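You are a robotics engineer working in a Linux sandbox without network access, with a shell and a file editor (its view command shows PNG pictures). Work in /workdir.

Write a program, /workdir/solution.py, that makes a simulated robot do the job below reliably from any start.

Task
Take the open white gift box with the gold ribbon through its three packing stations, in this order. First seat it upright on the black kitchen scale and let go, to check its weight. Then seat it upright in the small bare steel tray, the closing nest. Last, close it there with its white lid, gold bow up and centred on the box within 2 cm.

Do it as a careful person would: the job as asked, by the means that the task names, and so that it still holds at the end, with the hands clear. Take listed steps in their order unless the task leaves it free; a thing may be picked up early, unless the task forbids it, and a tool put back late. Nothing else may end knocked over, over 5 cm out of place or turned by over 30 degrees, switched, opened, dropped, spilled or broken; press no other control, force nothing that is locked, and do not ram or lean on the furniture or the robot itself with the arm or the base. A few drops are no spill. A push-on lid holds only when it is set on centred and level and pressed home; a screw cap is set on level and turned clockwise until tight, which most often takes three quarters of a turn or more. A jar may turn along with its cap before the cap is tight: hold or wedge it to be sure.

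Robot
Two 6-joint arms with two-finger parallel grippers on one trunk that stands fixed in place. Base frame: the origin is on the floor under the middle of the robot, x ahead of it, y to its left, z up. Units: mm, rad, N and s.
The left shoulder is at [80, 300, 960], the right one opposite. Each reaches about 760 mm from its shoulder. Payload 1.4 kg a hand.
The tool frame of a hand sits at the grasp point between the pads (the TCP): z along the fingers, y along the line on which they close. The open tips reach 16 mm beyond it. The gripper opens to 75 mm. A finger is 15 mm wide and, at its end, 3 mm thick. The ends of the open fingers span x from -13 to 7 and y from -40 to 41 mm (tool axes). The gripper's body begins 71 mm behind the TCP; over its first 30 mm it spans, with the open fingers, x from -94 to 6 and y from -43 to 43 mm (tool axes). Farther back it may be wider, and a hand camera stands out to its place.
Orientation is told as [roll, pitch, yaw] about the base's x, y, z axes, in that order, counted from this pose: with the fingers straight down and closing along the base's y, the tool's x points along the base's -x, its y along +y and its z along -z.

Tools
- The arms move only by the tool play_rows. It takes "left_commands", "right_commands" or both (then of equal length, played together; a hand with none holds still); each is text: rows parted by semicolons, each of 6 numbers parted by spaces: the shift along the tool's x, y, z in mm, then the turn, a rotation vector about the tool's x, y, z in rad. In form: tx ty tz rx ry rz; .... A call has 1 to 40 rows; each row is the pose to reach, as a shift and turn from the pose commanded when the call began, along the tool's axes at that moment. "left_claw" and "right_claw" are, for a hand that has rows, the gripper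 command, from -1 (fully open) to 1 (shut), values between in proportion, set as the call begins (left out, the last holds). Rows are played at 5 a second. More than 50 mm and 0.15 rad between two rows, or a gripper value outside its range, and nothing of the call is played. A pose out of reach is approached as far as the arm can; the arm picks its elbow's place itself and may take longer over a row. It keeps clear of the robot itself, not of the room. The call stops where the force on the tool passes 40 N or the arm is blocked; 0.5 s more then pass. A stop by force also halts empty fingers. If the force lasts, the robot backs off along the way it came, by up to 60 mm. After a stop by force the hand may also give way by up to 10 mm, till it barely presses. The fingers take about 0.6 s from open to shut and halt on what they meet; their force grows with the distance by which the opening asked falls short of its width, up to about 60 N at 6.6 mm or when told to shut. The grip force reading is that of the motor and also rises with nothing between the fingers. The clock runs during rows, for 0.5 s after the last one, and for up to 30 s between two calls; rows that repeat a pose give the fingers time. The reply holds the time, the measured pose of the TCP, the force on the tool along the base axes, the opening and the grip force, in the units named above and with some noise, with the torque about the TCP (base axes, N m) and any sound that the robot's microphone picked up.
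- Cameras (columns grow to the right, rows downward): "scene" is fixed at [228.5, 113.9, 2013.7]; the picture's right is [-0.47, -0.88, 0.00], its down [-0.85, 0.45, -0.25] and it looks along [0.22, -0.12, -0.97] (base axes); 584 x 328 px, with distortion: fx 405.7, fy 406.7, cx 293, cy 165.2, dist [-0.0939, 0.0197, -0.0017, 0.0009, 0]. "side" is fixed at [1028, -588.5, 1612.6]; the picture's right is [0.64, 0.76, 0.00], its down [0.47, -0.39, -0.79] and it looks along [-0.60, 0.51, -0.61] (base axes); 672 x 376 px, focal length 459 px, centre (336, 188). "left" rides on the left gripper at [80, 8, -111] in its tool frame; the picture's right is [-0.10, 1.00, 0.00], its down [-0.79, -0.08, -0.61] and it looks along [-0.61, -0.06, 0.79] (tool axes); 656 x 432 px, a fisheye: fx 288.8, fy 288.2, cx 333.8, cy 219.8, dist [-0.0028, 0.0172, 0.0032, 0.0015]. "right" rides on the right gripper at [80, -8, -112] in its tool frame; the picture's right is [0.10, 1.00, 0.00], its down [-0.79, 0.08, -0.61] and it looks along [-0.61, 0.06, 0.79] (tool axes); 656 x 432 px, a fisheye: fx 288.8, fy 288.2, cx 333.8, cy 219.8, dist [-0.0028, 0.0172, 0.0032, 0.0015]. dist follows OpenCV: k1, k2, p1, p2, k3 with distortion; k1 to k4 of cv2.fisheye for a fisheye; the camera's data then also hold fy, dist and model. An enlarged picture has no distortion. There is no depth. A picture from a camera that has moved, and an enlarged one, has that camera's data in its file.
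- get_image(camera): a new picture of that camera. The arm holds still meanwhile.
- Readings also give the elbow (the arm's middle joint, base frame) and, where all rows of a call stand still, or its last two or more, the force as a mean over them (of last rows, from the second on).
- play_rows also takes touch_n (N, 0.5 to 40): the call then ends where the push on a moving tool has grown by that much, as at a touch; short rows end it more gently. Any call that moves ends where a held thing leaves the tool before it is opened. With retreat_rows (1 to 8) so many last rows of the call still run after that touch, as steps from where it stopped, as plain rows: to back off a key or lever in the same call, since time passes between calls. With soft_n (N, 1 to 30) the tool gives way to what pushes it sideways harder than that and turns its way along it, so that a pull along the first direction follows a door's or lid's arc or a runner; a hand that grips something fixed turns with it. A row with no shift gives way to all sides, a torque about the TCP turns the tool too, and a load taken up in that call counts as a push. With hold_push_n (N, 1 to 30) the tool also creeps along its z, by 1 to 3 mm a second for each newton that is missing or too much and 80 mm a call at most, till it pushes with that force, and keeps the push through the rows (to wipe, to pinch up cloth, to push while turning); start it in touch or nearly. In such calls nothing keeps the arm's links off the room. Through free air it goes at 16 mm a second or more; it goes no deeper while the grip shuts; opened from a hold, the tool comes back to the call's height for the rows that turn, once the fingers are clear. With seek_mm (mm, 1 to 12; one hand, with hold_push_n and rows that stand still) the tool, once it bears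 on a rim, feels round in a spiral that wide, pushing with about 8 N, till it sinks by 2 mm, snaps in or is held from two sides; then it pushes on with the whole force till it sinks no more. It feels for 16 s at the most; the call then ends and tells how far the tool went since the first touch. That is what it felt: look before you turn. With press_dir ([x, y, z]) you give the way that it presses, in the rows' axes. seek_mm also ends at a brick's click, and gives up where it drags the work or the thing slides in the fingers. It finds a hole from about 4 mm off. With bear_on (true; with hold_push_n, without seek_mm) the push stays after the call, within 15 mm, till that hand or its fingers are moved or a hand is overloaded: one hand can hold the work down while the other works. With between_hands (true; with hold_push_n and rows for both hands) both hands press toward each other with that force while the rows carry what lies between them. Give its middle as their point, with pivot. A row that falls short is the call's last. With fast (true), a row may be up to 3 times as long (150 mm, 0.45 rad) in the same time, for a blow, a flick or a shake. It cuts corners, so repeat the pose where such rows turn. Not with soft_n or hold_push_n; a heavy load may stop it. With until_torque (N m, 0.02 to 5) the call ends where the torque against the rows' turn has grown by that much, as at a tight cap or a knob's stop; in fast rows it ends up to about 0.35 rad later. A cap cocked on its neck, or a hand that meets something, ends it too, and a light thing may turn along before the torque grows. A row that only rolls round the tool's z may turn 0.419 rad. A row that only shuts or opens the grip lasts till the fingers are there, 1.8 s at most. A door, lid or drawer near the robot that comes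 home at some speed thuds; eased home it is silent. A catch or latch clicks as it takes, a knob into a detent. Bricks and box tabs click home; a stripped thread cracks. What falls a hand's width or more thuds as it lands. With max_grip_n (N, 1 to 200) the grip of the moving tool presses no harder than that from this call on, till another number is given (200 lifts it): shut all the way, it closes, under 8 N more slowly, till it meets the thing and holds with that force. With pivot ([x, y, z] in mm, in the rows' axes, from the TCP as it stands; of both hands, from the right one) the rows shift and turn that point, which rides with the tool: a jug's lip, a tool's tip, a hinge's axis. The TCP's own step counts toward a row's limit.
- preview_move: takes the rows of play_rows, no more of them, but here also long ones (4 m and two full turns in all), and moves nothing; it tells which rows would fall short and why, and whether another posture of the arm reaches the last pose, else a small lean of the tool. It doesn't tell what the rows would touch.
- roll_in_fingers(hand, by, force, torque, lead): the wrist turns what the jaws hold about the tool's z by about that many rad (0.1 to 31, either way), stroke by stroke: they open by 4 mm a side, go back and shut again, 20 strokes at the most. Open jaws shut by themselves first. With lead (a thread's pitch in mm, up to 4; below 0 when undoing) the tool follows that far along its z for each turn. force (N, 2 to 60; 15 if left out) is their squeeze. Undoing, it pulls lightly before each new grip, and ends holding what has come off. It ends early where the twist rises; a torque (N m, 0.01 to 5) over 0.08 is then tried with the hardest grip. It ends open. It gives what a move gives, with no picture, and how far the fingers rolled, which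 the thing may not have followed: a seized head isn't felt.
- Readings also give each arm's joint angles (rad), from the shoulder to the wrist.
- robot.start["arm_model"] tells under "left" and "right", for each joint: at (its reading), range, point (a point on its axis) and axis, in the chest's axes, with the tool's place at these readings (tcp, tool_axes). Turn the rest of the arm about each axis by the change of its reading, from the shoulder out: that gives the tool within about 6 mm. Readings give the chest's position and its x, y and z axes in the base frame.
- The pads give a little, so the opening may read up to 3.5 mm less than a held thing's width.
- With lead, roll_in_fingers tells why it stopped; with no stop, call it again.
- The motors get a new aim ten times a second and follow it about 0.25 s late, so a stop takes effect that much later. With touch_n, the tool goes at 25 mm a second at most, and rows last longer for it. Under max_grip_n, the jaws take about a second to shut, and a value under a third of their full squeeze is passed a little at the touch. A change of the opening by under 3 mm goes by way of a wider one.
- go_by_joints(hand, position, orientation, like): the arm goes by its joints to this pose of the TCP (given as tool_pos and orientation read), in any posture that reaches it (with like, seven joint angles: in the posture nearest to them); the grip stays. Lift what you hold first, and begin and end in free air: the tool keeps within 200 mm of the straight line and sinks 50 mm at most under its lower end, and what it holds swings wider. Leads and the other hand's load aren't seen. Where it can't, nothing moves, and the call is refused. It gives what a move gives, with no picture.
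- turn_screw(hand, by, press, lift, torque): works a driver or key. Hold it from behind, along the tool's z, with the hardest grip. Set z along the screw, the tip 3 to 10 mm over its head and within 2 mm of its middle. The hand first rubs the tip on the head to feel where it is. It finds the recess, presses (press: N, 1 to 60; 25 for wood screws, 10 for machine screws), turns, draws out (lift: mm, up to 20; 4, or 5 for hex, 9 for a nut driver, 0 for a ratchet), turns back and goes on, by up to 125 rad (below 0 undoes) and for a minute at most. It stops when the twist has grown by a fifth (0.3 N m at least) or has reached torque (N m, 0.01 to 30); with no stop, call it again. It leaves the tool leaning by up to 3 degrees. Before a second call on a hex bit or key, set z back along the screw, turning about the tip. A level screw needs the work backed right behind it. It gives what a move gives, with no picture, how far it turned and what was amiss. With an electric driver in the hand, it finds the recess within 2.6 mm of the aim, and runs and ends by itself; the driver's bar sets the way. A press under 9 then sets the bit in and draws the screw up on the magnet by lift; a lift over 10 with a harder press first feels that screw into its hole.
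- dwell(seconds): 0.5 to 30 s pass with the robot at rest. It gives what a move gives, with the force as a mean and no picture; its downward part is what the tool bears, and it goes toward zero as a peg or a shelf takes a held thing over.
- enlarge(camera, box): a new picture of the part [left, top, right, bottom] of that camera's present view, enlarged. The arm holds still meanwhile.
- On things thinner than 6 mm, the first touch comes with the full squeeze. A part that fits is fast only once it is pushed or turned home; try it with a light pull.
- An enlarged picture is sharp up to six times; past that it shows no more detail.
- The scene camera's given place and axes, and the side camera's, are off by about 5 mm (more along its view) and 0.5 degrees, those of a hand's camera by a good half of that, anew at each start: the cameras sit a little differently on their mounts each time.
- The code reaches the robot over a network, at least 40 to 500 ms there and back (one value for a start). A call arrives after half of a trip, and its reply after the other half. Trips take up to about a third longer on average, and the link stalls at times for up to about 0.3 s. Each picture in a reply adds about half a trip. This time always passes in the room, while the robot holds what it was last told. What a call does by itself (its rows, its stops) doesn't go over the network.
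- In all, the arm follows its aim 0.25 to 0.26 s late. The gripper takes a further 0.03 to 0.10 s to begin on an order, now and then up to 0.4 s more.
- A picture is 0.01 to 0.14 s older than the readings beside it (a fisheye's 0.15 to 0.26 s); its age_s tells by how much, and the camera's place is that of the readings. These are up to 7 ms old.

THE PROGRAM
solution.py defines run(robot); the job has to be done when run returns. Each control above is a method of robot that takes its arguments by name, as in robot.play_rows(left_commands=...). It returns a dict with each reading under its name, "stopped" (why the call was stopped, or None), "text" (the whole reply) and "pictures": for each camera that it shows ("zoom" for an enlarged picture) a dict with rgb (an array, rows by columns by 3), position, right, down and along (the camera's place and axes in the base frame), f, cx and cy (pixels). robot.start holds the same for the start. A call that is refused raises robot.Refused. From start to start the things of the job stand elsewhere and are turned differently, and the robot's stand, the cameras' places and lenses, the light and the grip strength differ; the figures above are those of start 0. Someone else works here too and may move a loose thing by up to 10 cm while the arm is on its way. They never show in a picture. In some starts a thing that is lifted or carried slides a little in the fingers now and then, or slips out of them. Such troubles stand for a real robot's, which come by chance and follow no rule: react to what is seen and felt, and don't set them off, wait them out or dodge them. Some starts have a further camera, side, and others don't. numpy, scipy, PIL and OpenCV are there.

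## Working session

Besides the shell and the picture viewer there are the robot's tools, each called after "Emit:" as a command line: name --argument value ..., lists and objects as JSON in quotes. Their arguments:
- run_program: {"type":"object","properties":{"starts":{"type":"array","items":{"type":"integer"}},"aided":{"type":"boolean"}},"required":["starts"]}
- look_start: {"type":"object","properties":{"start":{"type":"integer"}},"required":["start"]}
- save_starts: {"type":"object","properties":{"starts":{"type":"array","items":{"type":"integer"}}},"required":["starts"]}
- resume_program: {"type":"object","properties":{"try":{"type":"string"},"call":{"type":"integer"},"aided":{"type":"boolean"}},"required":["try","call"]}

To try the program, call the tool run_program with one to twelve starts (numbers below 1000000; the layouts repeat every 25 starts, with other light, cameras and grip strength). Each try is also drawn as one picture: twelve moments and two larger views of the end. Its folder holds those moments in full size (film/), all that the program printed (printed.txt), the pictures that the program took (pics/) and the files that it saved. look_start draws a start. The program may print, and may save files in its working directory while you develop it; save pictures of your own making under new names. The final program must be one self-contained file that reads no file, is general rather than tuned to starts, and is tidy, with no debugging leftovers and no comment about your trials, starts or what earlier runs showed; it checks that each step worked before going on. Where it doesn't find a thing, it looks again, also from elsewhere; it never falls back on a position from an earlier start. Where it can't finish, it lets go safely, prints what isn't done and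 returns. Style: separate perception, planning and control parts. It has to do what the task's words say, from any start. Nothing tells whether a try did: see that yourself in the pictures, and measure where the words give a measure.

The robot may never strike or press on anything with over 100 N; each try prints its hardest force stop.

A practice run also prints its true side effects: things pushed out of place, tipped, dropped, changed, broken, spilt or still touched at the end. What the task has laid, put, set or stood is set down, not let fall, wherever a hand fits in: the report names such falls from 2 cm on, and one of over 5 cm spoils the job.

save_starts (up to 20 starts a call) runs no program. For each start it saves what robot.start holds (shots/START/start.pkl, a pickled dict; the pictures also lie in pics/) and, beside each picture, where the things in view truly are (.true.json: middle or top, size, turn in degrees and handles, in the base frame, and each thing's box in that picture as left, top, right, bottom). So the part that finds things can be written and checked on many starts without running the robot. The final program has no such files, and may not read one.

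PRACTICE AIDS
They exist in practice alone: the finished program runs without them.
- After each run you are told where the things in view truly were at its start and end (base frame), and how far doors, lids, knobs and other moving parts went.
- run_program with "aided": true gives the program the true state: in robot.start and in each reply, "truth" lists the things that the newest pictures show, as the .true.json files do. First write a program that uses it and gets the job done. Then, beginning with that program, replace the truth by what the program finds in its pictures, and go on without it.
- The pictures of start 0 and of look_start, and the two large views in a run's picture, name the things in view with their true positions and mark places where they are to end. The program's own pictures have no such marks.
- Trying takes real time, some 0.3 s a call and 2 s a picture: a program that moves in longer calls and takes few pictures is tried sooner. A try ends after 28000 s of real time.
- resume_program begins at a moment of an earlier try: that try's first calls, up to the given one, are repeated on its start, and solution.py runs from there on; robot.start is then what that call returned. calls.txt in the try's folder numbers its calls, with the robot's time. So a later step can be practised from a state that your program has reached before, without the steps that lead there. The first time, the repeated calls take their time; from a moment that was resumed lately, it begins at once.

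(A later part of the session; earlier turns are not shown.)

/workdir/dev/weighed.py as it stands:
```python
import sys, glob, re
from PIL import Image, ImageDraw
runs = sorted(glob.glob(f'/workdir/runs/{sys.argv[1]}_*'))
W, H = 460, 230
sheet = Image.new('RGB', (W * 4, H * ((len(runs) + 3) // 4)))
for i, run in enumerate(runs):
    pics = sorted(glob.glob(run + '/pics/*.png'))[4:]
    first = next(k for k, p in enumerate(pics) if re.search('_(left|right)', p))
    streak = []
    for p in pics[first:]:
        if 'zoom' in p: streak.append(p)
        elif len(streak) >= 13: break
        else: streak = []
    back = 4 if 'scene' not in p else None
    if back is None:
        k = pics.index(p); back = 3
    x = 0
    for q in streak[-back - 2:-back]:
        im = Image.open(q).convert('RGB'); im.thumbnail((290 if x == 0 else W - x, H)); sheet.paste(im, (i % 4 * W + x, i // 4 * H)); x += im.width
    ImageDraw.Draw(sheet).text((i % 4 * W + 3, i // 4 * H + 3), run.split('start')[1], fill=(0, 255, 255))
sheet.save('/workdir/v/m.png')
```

View /workdir/v/m.png

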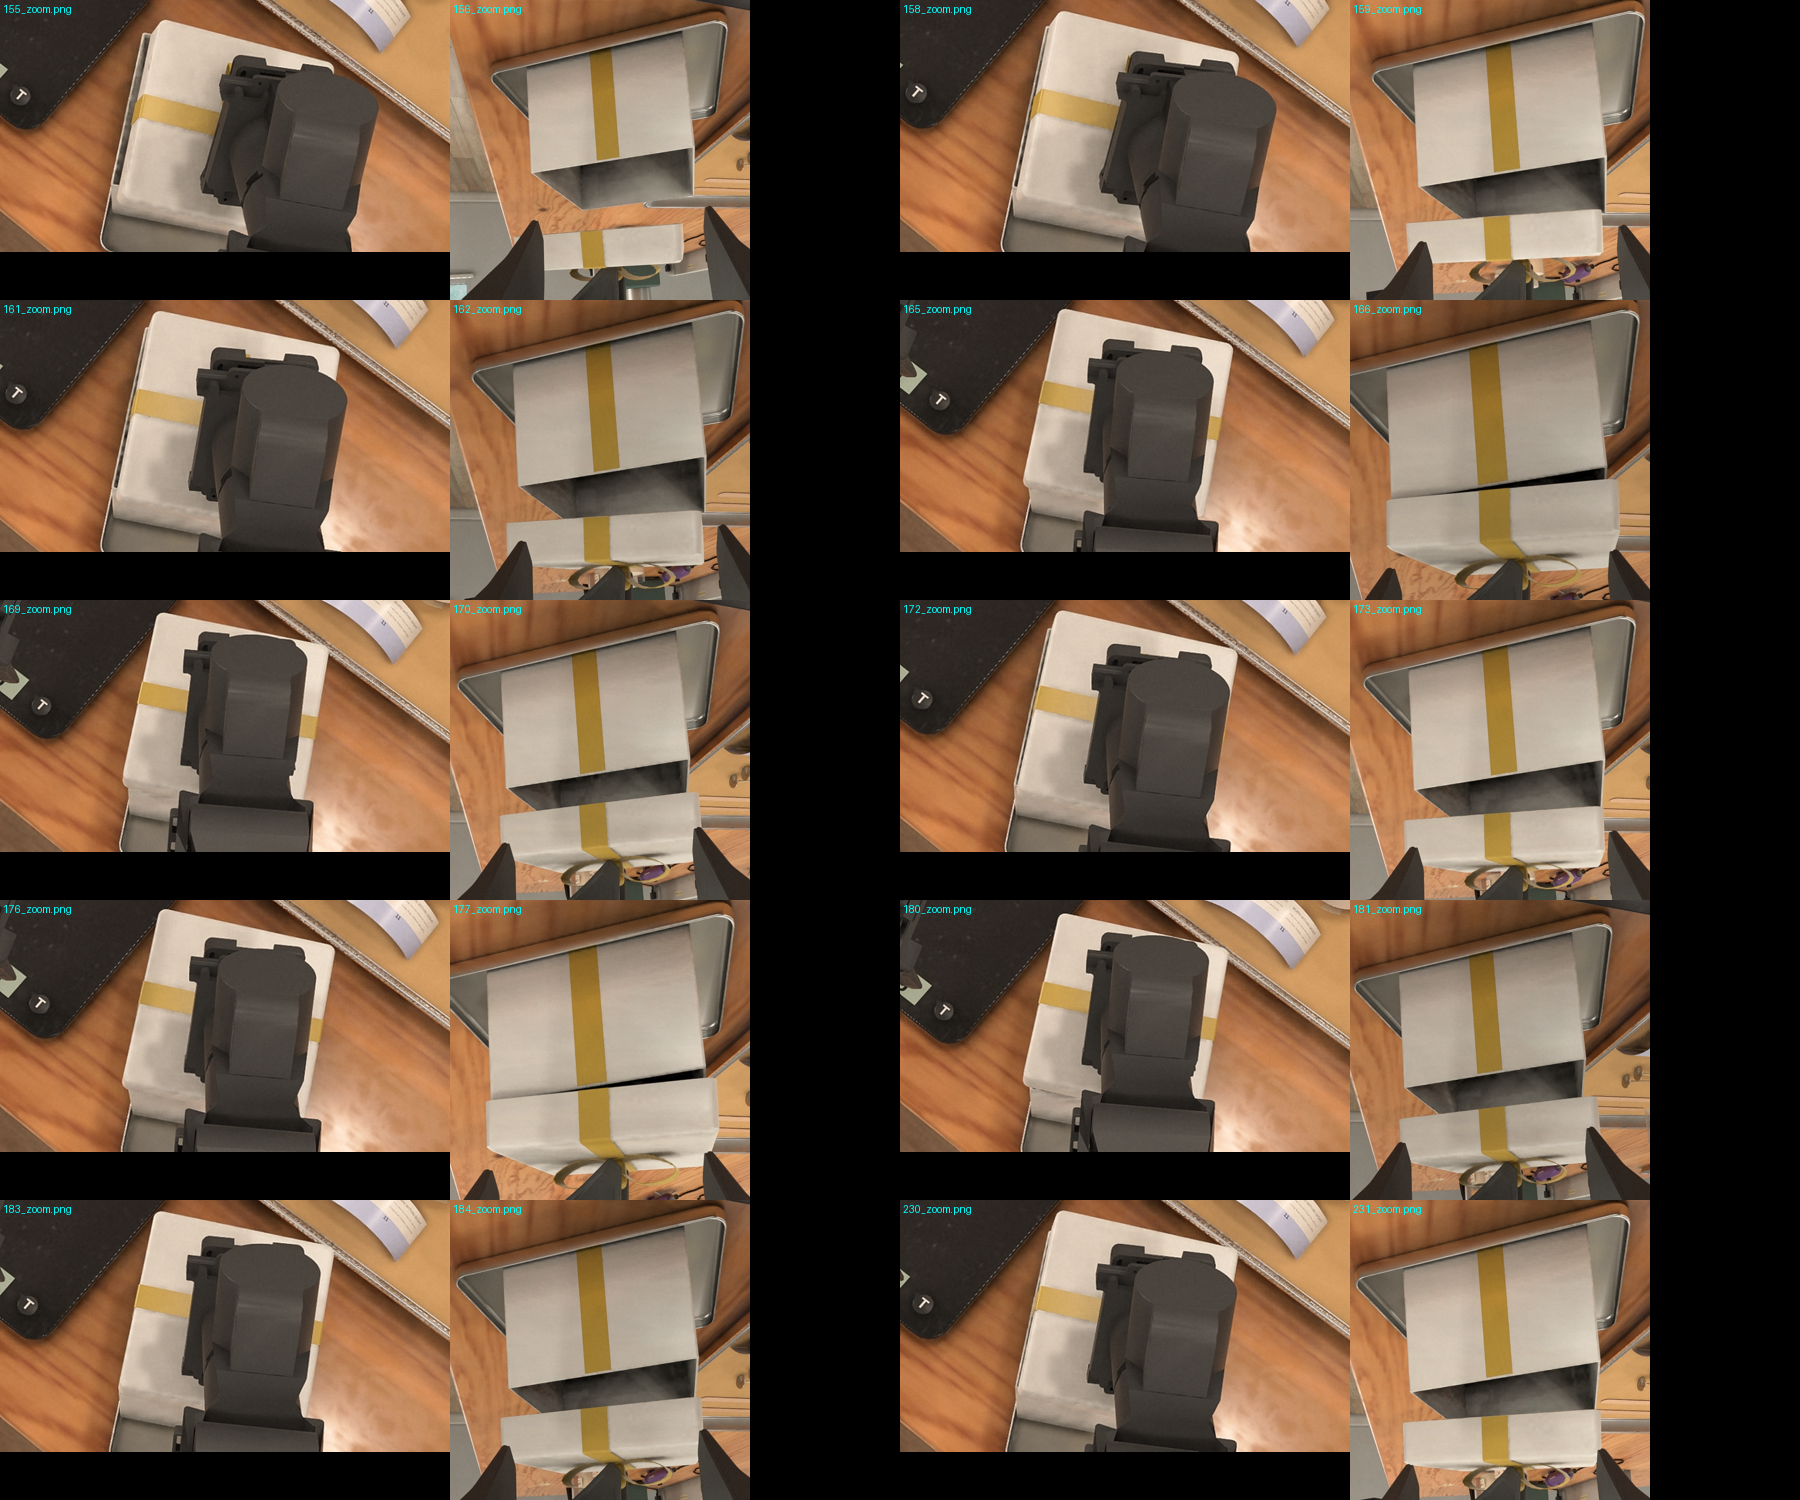

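Emit:
run_program --starts '[324,325,326,327,328,329,330,331,332,358,384,511]'

```text
start 324: the program ran to its end; ended at 197 s after 153 calls; force stops 0; side effects: none; picture: runs/046_start324/film.png
truly, at the start (base frame, mm): gift box middle [492.0, 475.0, 958.0], turned -67.0 degrees; kitchen scale pan top [578.0, 200.0, 928.0], turned -90.0 degrees; drip tray top [473.0, -11.0, 912.0], turned 20.0 degrees; box lid middle [491.0, -341.0, 936.0], turned -158.0 degrees; drip tray middle [474.0, -14.0, 915.0], turned 20.0 degrees; tool drawer middle [587.0, -530.0, 829.0], slid to 0.0 (shut 0.0, open 300.0)
truly, at the end (base frame, mm): gift box middle [476.0, -13.0, 962.0], turned -71.0 degrees; kitchen scale pan top [578.0, 200.0, 928.0], turned -90.0 degrees; drip tray top [473.0, -11.0, 912.0], turned 20.0 degrees; box lid middle [477.0, -13.0, 1011.0], turned -161.0 degrees; kitchen scale tare button middle [474.0, 145.0, 929.0], slid to -0.0 (shut 0.0, open 2.0); kitchen scale middle [560.0, 200.0, 919.0], turned -90.0 degrees
truly, parts that move: tool drawer slides from 0 (shut) to 300 (open) mm: 0 at the start, 0 to 0 on the way, 0 at the end; kitchen scale tare button slides from 0 (shut) to 2 (open) mm: -0 at the start, -0 to -0 on the way, -0 at the end; label drawer slides from 0 (shut) to 300 (open) mm: 0 at the start, 0 to 0 on the way, 0 at the end; wick drawer slides from 0 (shut) to 300 (open) mm: 0 at the start, 0 to 0 on the way, 0 at the end; thermometer key slides from 0 (shut) to 2 (open) mm: -0 at the start, -0 to -0 on the way, -0 at the end

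start 325: the program ran to its end; ended at 208 s after 168 calls; force stops 0; side effects: none; picture: runs/046_start325/film.png
truly, at the start (base frame, mm): gift box middle [603.0, 342.0, 958.0], turned 44.0 degrees; kitchen scale pan top [528.0, 150.0, 928.0], turned -90.0 degrees; drip tray top [497.0, -140.0, 912.0], turned -176.0 degrees; box lid middle [489.0, -341.0, 936.0], turned -155.0 degrees; kitchen scale tare button middle [424.0, 95.0, 929.0], slid to -0.0 (shut 0.0, open 2.0); kitchen scale middle [510.0, 150.0, 919.0], turned -90.0 degrees; drip tray middle [497.0, -137.0, 915.0], turned -176.0 degrees; label drawer middle [537.0, 180.0, 829.0], slid to 0.0 (shut 0.0, open 300.0); tool drawer middle [537.0, -580.0, 829.0], slid to 0.0 (shut 0.0, open 300.0); thermometer key middle [650.0, 562.0, 924.0], slid to -0.0 (shut 0.0, open 2.0); probe thermometer middle [650.0, 660.0, 917.0], turned -90.0 degrees
truly, at the end (base frame, mm): gift box middle [501.0, -136.0, 962.0], turned -86.0 degrees; kitchen scale pan top [528.0, 150.0, 928.0], turned -90.0 degrees; drip tray top [497.0, -140.0, 912.0], turned -176.0 degrees; box lid middle [501.0, -136.0, 1011.0], turned -175.0 degrees; kitchen scale tare button middle [424.0, 95.0, 929.0], slid to -0.0 (shut 0.0, open 2.0); kitchen scale middle [510.0, 150.0, 919.0], turned -90.0 degrees; drip tray middle [497.0, -137.0, 915.0], turned -176.0 degrees; tool drawer middle [537.0, -580.0, 829.0], slid to 0.0 (shut 0.0, open 300.0)
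truly, parts that move: kitchen scale tare button slides from 0 (shut) to 2 (open) mm: -0 at the start, -0 to -0 on the way, -0 at the end; label drawer slides from 0 (shut) to 300 (open) mm: 0 at the start, 0 to 0 on the way, 0 at the end; tool drawer slides from 0 (shut) to 300 (open) mm: 0 at the start, 0 to 0 on the way, 0 at the end; thermometer key slides from 0 (shut) to 2 (open) mm: -0 at the start, -0 to -0 on the way, -0 at the end; dial turns from 0 (shut) to 355 (open) degrees: 0 at the start, 0 to 0 on the way, 0 at the end
Trouble: the box is not seen where it was.

start 326: the program ran to its end; ended at 221 s after 181 calls; force stops 0; side effects: none; picture: runs/046_start326/film.png
truly, at the start (base frame, mm): gift box middle [502.0, 472.0, 958.0], turned 153.0 degrees; kitchen scale pan top [578.0, 200.0, 928.0], turned -90.0 degrees; drip tray top [526.0, -43.0, 912.0], turned 122.0 degrees; box lid middle [504.0, -304.0, 936.0], turned 174.0 degrees; drip tray middle [529.0, -41.0, 915.0], turned 122.0 degrees; tool drawer middle [587.0, -530.0, 829.0], slid to 0.0 (shut 0.0, open 300.0)
truly, at the end (base frame, mm): gift box middle [533.0, -41.0, 962.0], turned 32.0 degrees; kitchen scale pan top [578.0, 200.0, 928.0], turned -90.0 degrees; drip tray top [528.0, -42.0, 912.0], turned 122.0 degrees; box lid middle [534.0, -40.0, 1011.0], turned -148.0 degrees; kitchen scale tare button middle [474.0, 145.0, 929.0], slid to -0.0 (shut 0.0, open 2.0); kitchen scale middle [560.0, 200.0, 919.0], turned -90.0 degrees
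truly, parts that move: tool drawer slides from 0 (shut) to 300 (open) mm: 0 at the start, 0 to 0 on the way, 0 at the end; kitchen scale tare button slides from 0 (shut) to 2 (open) mm: -0 at the start, -0 to -0 on the way, -0 at the end; label drawer slides from 0 (shut) to 300 (open) mm: 0 at the start, 0 to 0 on the way, 0 at the end; thermometer key slides from 0 (shut) to 2 (open) mm: -0 at the start, -0 to -0 on the way, -0 at the end
Trouble: the box is not seen where it was.

start 327: the program ran to its end; ended at 212 s after 142 calls; force stops 0; side effects: none; picture: runs/046_start327/film.png
truly, at the start (base frame, mm): gift box middle [484.0, 426.0, 958.0], turned -66.0 degrees; kitchen scale pan top [528.0, 200.0, 928.0], turned -90.0 degrees; drip tray top [472.0, -39.0, 912.0], turned -10.0 degrees; box lid middle [428.0, -243.0, 936.0], turned -65.0 degrees; tool drawer middle [537.0, -530.0, 829.0], slid to 0.0 (shut 0.0, open 300.0); kitchen scale tare button middle [424.0, 145.0, 929.0], slid to -0.0 (shut 0.0, open 2.0)
truly, at the end (base frame, mm): gift box middle [476.0, -42.0, 962.0], turned -100.0 degrees; kitchen scale pan top [528.0, 200.0, 928.0], turned -90.0 degrees; drip tray top [472.0, -39.0, 912.0], turned -10.0 degrees; box lid middle [475.0, -43.0, 1011.0], turned -10.0 degrees; kitchen scale tare button middle [424.0, 145.0, 929.0], slid to -0.0 (shut 0.0, open 2.0); kitchen scale middle [510.0, 200.0, 919.0], turned -90.0 degrees; tool drawer middle [537.0, -530.0, 829.0], slid to 0.0 (shut 0.0, open 300.0)
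truly, parts that move: tool drawer slides from 0 (shut) to 300 (open) mm: 0 at the start, 0 to 0 on the way, 0 at the end; kitchen scale tare button slides from 0 (shut) to 2 (open) mm: -0 at the start, -0 to -0 on the way, -0 at the end; label drawer slides from 0 (shut) to 300 (open) mm: 0 at the start, 0 to 0 on the way, 0 at the end; thermometer key slides from 0 (shut) to 2 (open) mm: -0 at the start, -0 to -0 on the way, -0 at the end

start 328: the program ran to its end; ended at 183 s after 139 calls; force stops 0; side effects: none; picture: runs/046_start328/film.png
truly, at the start (base frame, mm): gift box middle [591.0, 359.0, 958.0], turned 148.0 degrees; kitchen scale pan top [578.0, 150.0, 928.0], turned -90.0 degrees; drip tray top [486.0, -52.0, 912.0], turned 175.0 degrees; box lid middle [493.0, -267.0, 936.0], turned -143.0 degrees; kitchen scale tare button middle [474.0, 95.0, 929.0], slid to -0.0 (shut 0.0, open 2.0); drip tray middle [486.0, -49.0, 915.0], turned 175.0 degrees; kitchen scale middle [560.0, 150.0, 919.0], turned -90.0 degrees; label drawer middle [587.0, 180.0, 829.0], slid to 0.0 (shut 0.0, open 300.0); tool drawer middle [587.0, -580.0, 829.0], slid to 0.0 (shut 0.0, open 300.0)
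truly, at the end (base frame, mm): gift box middle [491.0, -51.0, 962.0], turned 85.0 degrees; kitchen scale pan top [578.0, 150.0, 928.0], turned -90.0 degrees; drip tray top [486.0, -52.0, 912.0], turned 175.0 degrees; box lid middle [491.0, -52.0, 1011.0], turned 175.0 degrees; kitchen scale tare button middle [474.0, 95.0, 929.0], slid to -0.0 (shut 0.0, open 2.0)
truly, parts that move: kitchen scale tare button slides from 0 (shut) to 2 (open) mm: -0 at the start, -0 to -0 on the way, -0 at the end; label drawer slides from 0 (shut) to 300 (open) mm: 0 at the start, 0 to 0 on the way, 0 at the end; tool drawer slides from 0 (shut) to 300 (open) mm: 0 at the start, 0 to 0 on the way, 0 at the end; thermometer key slides from 0 (shut) to 2 (open) mm: -0 at the start, -0 to -0 on the way, -0 at the end

start 329: the program ran to its end; ended at 183 s after 154 calls; force stops 0; side effects: none; picture: runs/046_start329/film.png
truly, at the start (base frame, mm): gift box middle [559.0, 289.0, 958.0], turned -155.0 degrees; kitchen scale pan top [528.0, 100.0, 928.0], turned -90.0 degrees; drip tray top [433.0, -116.0, 912.0], turned 104.0 degrees; box lid middle [466.0, -407.0, 936.0], turned 58.0 degrees; kitchen scale tare button middle [424.0, 45.0, 929.0], slid to -0.0 (shut 0.0, open 2.0); kitchen scale middle [510.0, 100.0, 919.0], turned -90.0 degrees; label drawer middle [537.0, 130.0, 829.0], slid to 0.0 (shut 0.0, open 300.0); tool drawer middle [537.0, -630.0, 829.0], slid to 0.0 (shut 0.0, open 300.0); drip tray middle [436.0, -115.0, 915.0], turned 104.0 degrees; probe thermometer middle [650.0, 610.0, 917.0], turned -90.0 degrees
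truly, at the end (base frame, mm): gift box middle [438.0, -108.0, 962.0], turned 104.0 degrees; kitchen scale pan top [528.0, 100.0, 928.0], turned -90.0 degrees; drip tray top [435.0, -114.0, 912.0], turned 104.0 degrees; box lid middle [439.0, -108.0, 1011.0], turned 14.0 degrees; drip tray middle [438.0, -113.0, 915.0], turned 104.0 degrees; kitchen scale tare button middle [424.0, 45.0, 929.0], slid to -0.0 (shut 0.0, open 2.0); kitchen scale middle [510.0, 100.0, 919.0], turned -90.0 degrees
truly, parts that move: kitchen scale tare button slides from 0 (shut) to 2 (open) mm: -0 at the start, -0 to -0 on the way, -0 at the end; label drawer slides from 0 (shut) to 300 (open) mm: 0 at the start, 0 to 0 on the way, 0 at the end; tool drawer slides from 0 (shut) to 300 (open) mm: 0 at the start, 0 to 0 on the way, 0 at the end; thermometer key slides from 0 (shut) to 2 (open) mm: -0 at the start, -0 to -0 on the way, -0 at the end; dial turns from 0 (shut) to 355 (open) degrees: 0 at the start, 0 to 0 on the way, 0 at the end

start 330: the program ran to its end; ended at 225 s after 156 calls; force stops 0; side effects: none; picture: runs/046_start330/film.png
truly, at the start (base frame, mm): gift box middle [484.0, 390.0, 958.0], turned -123.0 degrees; kitchen scale pan top [528.0, 200.0, 928.0], turned -90.0 degrees; drip tray top [451.0, -36.0, 912.0], turned -4.0 degrees; box lid middle [523.0, -252.0, 936.0], turned 173.0 degrees; kitchen scale tare button middle [424.0, 145.0, 929.0], slid to -0.0 (shut 0.0, open 2.0); kitchen scale middle [510.0, 200.0, 919.0], turned -90.0 degrees; label drawer middle [537.0, 230.0, 829.0], slid to 0.0 (shut 0.0, open 300.0); tool drawer middle [537.0, -530.0, 829.0], slid to 0.0 (shut 0.0, open 300.0); drip tray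 middle [451.0, -39.0, 915.0], turned -4.0 degrees; thermometer key middle [650.0, 612.0, 924.0], slid to -0.0 (shut 0.0, open 2.0); probe thermometer middle [650.0, 710.0, 917.0], turned -90.0 degrees
truly, at the end (base frame, mm): gift box middle [454.0, -39.0, 962.0], turned -94.0 degrees; kitchen scale pan top [528.0, 200.0, 928.0], turned -90.0 degrees; drip tray top [451.0, -36.0, 912.0], turned -4.0 degrees; box lid middle [454.0, -40.0, 1011.0], turned 176.0 degrees; kitchen scale tare button middle [424.0, 145.0, 929.0], slid to -0.0 (shut 0.0, open 2.0); kitchen scale middle [510.0, 200.0, 919.0], turned -90.0 degrees; tool drawer middle [537.0, -530.0, 829.0], slid to 0.0 (shut 0.0, open 300.0); label drawer middle [537.0, 230.0, 829.0], slid to 0.0 (shut 0.0, open 300.0)
truly, parts that move: kitchen scale tare button slides from 0 (shut) to 2 (open) mm: -0 at the start, -0 to -0 on the way, -0 at the end; label drawer slides from 0 (shut) to 300 (open) mm: 0 at the start, 0 to 0 on the way, 0 at the end; tool drawer slides from 0 (shut) to 300 (open) mm: 0 at the start, 0 to 0 on the way, 0 at the end; thermometer key slides from 0 (shut) to 2 (open) mm: -0 at the start, -0 to -0 on the way, -0 at the end
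Trouble: the box is not seen where it was.

start 331: the program ran to its end; ended at 218 s after 146 calls; force stops 0; side effects: none; picture: runs/046_start331/film.png
truly, at the start (base frame, mm): gift box middle [536.0, 299.0, 958.0], turned 106.0 degrees; kitchen scale pan top [578.0, 100.0, 928.0], turned -90.0 degrees; drip tray top [536.0, -94.0, 912.0], turned -7.0 degrees; box lid middle [526.0, -286.0, 936.0], turned 101.0 degrees; drip tray middle [536.0, -97.0, 915.0], turned -7.0 degrees; kitchen scale tare button middle [474.0, 45.0, 929.0], slid to -0.0 (shut 0.0, open 2.0); kitchen scale middle [560.0, 100.0, 919.0], turned -90.0 degrees; label drawer middle [587.0, 130.0, 829.0], slid to 0.0 (shut 0.0, open 300.0); tool drawer middle [587.0, -630.0, 829.0], slid to 0.0 (shut 0.0, open 300.0); thermometer key middle [700.0, 512.0, 924.0], slid to -0.0 (shut 0.0, open 2.0)
truly, at the end (base frame, mm): gift box middle [542.0, -96.0, 962.0], turned 83.0 degrees; kitchen scale pan top [578.0, 100.0, 928.0], turned -90.0 degrees; drip tray top [536.0, -94.0, 912.0], turned -7.0 degrees; box lid middle [542.0, -97.0, 1011.0], turned 173.0 degrees
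truly, parts that move: kitchen scale tare button slides from 0 (shut) to 2 (open) mm: -0 at the start, -0 to -0 on the way, -0 at the end; label drawer slides from 0 (shut) to 300 (open) mm: 0 at the start, 0 to 0 on the way, 0 at the end; tool drawer slides from 0 (shut) to 300 (open) mm: 0 at the start, 0 to 0 on the way, 0 at the end; thermometer key slides from 0 (shut) to 2 (open) mm: -0 at the start, -0 to -0 on the way, -0 at the end

start 332: the program ran to its end; ended at 233 s after 145 calls; force stops 0; side effects: none; picture: runs/046_start332/film.png
truly, at the start (base frame, mm): gift box middle [494.0, 390.0, 958.0], turned 152.0 degrees; kitchen scale pan top [578.0, 200.0, 928.0], turned -90.0 degrees; drip tray top [542.0, -49.0, 912.0], turned 175.0 degrees; box lid middle [510.0, -300.0, 936.0], turned -157.0 degrees; drip tray middle [542.0, -46.0, 915.0], turned 175.0 degrees; tool drawer middle [587.0, -530.0, 829.0], slid to 0.0 (shut 0.0, open 300.0); probe thermometer middle [700.0, 710.0, 917.0], turned -90.0 degrees
truly, at the end (base frame, mm): gift box middle [547.0, -46.0, 962.0], turned 176.0 degrees; kitchen scale pan top [578.0, 200.0, 928.0], turned -90.0 degrees; drip tray top [542.0, -49.0, 912.0], turned 176.0 degrees; box lid middle [548.0, -45.0, 1011.0], turned 176.0 degrees; kitchen scale tare button middle [474.0, 145.0, 929.0], slid to -0.0 (shut 0.0, open 2.0); kitchen scale middle [560.0, 200.0, 919.0], turned -90.0 degrees
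truly, parts that move: tool drawer slides from 0 (shut) to 300 (open) mm: 0 at the start, 0 to 0 on the way, 0 at the end; kitchen scale tare button slides from 0 (shut) to 2 (open) mm: -0 at the start, -0 to -0 on the way, -0 at the end; label drawer slides from 0 (shut) to 300 (open) mm: 0 at the start, 0 to 0 on the way, 0 at the end; thermometer key slides from 0 (shut) to 2 (open) mm: -0 at the start, -0 to -0 on the way, -0 at the end

start 358: the program ran to its end; ended at 242 s after 158 calls; force stops 0; side effects: none; picture: runs/046_start358/film.png
truly, at the start (base frame, mm): gift box middle [642.0, 316.0, 958.0], turned 33.0 degrees; kitchen scale pan top [578.0, 100.0, 928.0], turned -90.0 degrees; drip tray top [533.0, -88.0, 912.0], turned -12.0 degrees; box lid middle [487.0, -399.0, 936.0], turned 19.0 degrees; drip tray middle [532.0, -91.0, 915.0], turned -12.0 degrees; kitchen scale tare button middle [474.0, 45.0, 929.0], slid to -0.0 (shut 0.0, open 2.0); kitchen scale middle [560.0, 100.0, 919.0], turned -90.0 degrees; label drawer middle [587.0, 130.0, 829.0], slid to 0.0 (shut 0.0, open 300.0); thermometer key middle [700.0, 512.0, 924.0], slid to -0.0 (shut 0.0, open 2.0)
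truly, at the end (base frame, mm): gift box middle [535.0, -93.0, 962.0], turned -12.0 degrees; kitchen scale pan top [578.0, 100.0, 928.0], turned -90.0 degrees; drip tray top [533.0, -88.0, 912.0], turned -12.0 degrees; box lid middle [535.0, -94.0, 1011.0], turned -12.0 degrees
truly, parts that move: kitchen scale tare button slides from 0 (shut) to 2 (open) mm: -0 at the start, -0 to -0 on the way, -0 at the end; label drawer slides from 0 (shut) to 300 (open) mm: 0 at the start, 0 to 0 on the way, 0 at the end; thermometer key slides from 0 (shut) to 2 (open) mm: -0 at the start, -0 to -0 on the way, -0 at the end; dial turns from 0 (shut) to 355 (open) degrees: 0 at the start, 0 to 0 on the way, 0 at the end; tool drawer slides from 0 (shut) to 300 (open) mm: 0 at the start, 0 to 0 on the way, 0 at the end

start 384: the program ran to its end; ended at 192 s after 145 calls; force stops 0; side effects: none; picture: runs/046_start384/film.png
truly, at the start (base frame, mm): gift box middle [649.0, 352.0, 958.0], turned -35.0 degrees; kitchen scale pan top [628.0, 150.0, 928.0], turned -90.0 degrees; drip tray top [573.0, -38.0, 912.0], turned -11.0 degrees; box lid middle [521.0, -249.0, 936.0], turned 114.0 degrees; kitchen scale tare button middle [524.0, 95.0, 929.0], slid to -0.0 (shut 0.0, open 2.0); kitchen scale middle [610.0, 150.0, 919.0], turned -90.0 degrees; label drawer middle [637.0, 180.0, 829.0], slid to 0.0 (shut 0.0, open 300.0); drip tray middle [572.0, -41.0, 915.0], turned -11.0 degrees; tool drawer middle [637.0, -580.0, 829.0], slid to 0.0 (shut 0.0, open 300.0)
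truly, at the end (base frame, mm): gift box middle [577.0, -41.0, 962.0], turned -100.0 degrees; kitchen scale pan top [628.0, 150.0, 928.0], turned -90.0 degrees; drip tray top [573.0, -38.0, 912.0], turned -11.0 degrees; box lid middle [577.0, -40.0, 1011.0], turned 170.0 degrees
truly, parts that move: kitchen scale tare button slides from 0 (shut) to 2 (open) mm: -0 at the start, -0 to -0 on the way, -0 at the end; label drawer slides from 0 (shut) to 300 (open) mm: 0 at the start, 0 to 0 on the way, 0 at the end; tool drawer slides from 0 (shut) to 300 (open) mm: 0 at the start, 0 to 0 on the way, 0 at the end; thermometer key slides from 0 (shut) to 2 (open) mm: -0 at the start, -0 to -0 on the way, -0 at the end

start 511: the program ran to its end; ended at 175 s after 140 calls; force stops 0; side effects: none; picture: runs/046_start511/film.png
truly, at the start (base frame, mm): gift box middle [565.0, 399.0, 958.0], turned -23.0 degrees; kitchen scale pan top [628.0, 150.0, 928.0], turned -90.0 degrees; drip tray top [587.0, -68.0, 912.0], turned -177.0 degrees; box lid middle [604.0, -253.0, 936.0], turned -52.0 degrees; kitchen scale tare button middle [524.0, 95.0, 929.0], slid to -0.0 (shut 0.0, open 2.0); kitchen scale middle [610.0, 150.0, 919.0], turned -90.0 degrees; label drawer middle [637.0, 180.0, 829.0], slid to 0.0 (shut 0.0, open 300.0); drip tray middle [587.0, -65.0, 915.0], turned -177.0 degrees; tool drawer middle [637.0, -580.0, 829.0], slid to 0.0 (shut 0.0, open 300.0)
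truly, at the end (base frame, mm): gift box middle [581.0, -64.0, 962.0], turned -87.0 degrees; kitchen scale pan top [628.0, 150.0, 928.0], turned -90.0 degrees; drip tray top [587.0, -68.0, 912.0], turned -177.0 degrees; box lid middle [581.0, -65.0, 1011.0], turned 3.0 degrees
truly, parts that move: kitchen scale tare button slides from 0 (shut) to 2 (open) mm: -0 at the start, -0 to -0 on the way, -0 at the end; label drawer slides from 0 (shut) to 300 (open) mm: 0 at the start, 0 to 0 on the way, 0 at the end; tool drawer slides from 0 (shut) to 300 (open) mm: 0 at the start, 0 to 0 on the way, 0 at the end; thermometer key slides from 0 (shut) to 2 (open) mm: -0 at the start, -0 to -0 on the way, -0 at the end
```

```bash
cd /workdir; python3 dev/weighed.py 046; md5sum solution.py; cat runs/04[36]_*/printed.txt | sort | uniq -c
```

```text
75c91bb9265e20cb3e6228e44ccb6509  solution.py
      1 Trouble: the box does not sit right on the scale.
      6 Trouble: the box is not seen where it was.
      1 Trouble: the lid is not where it should be.
```

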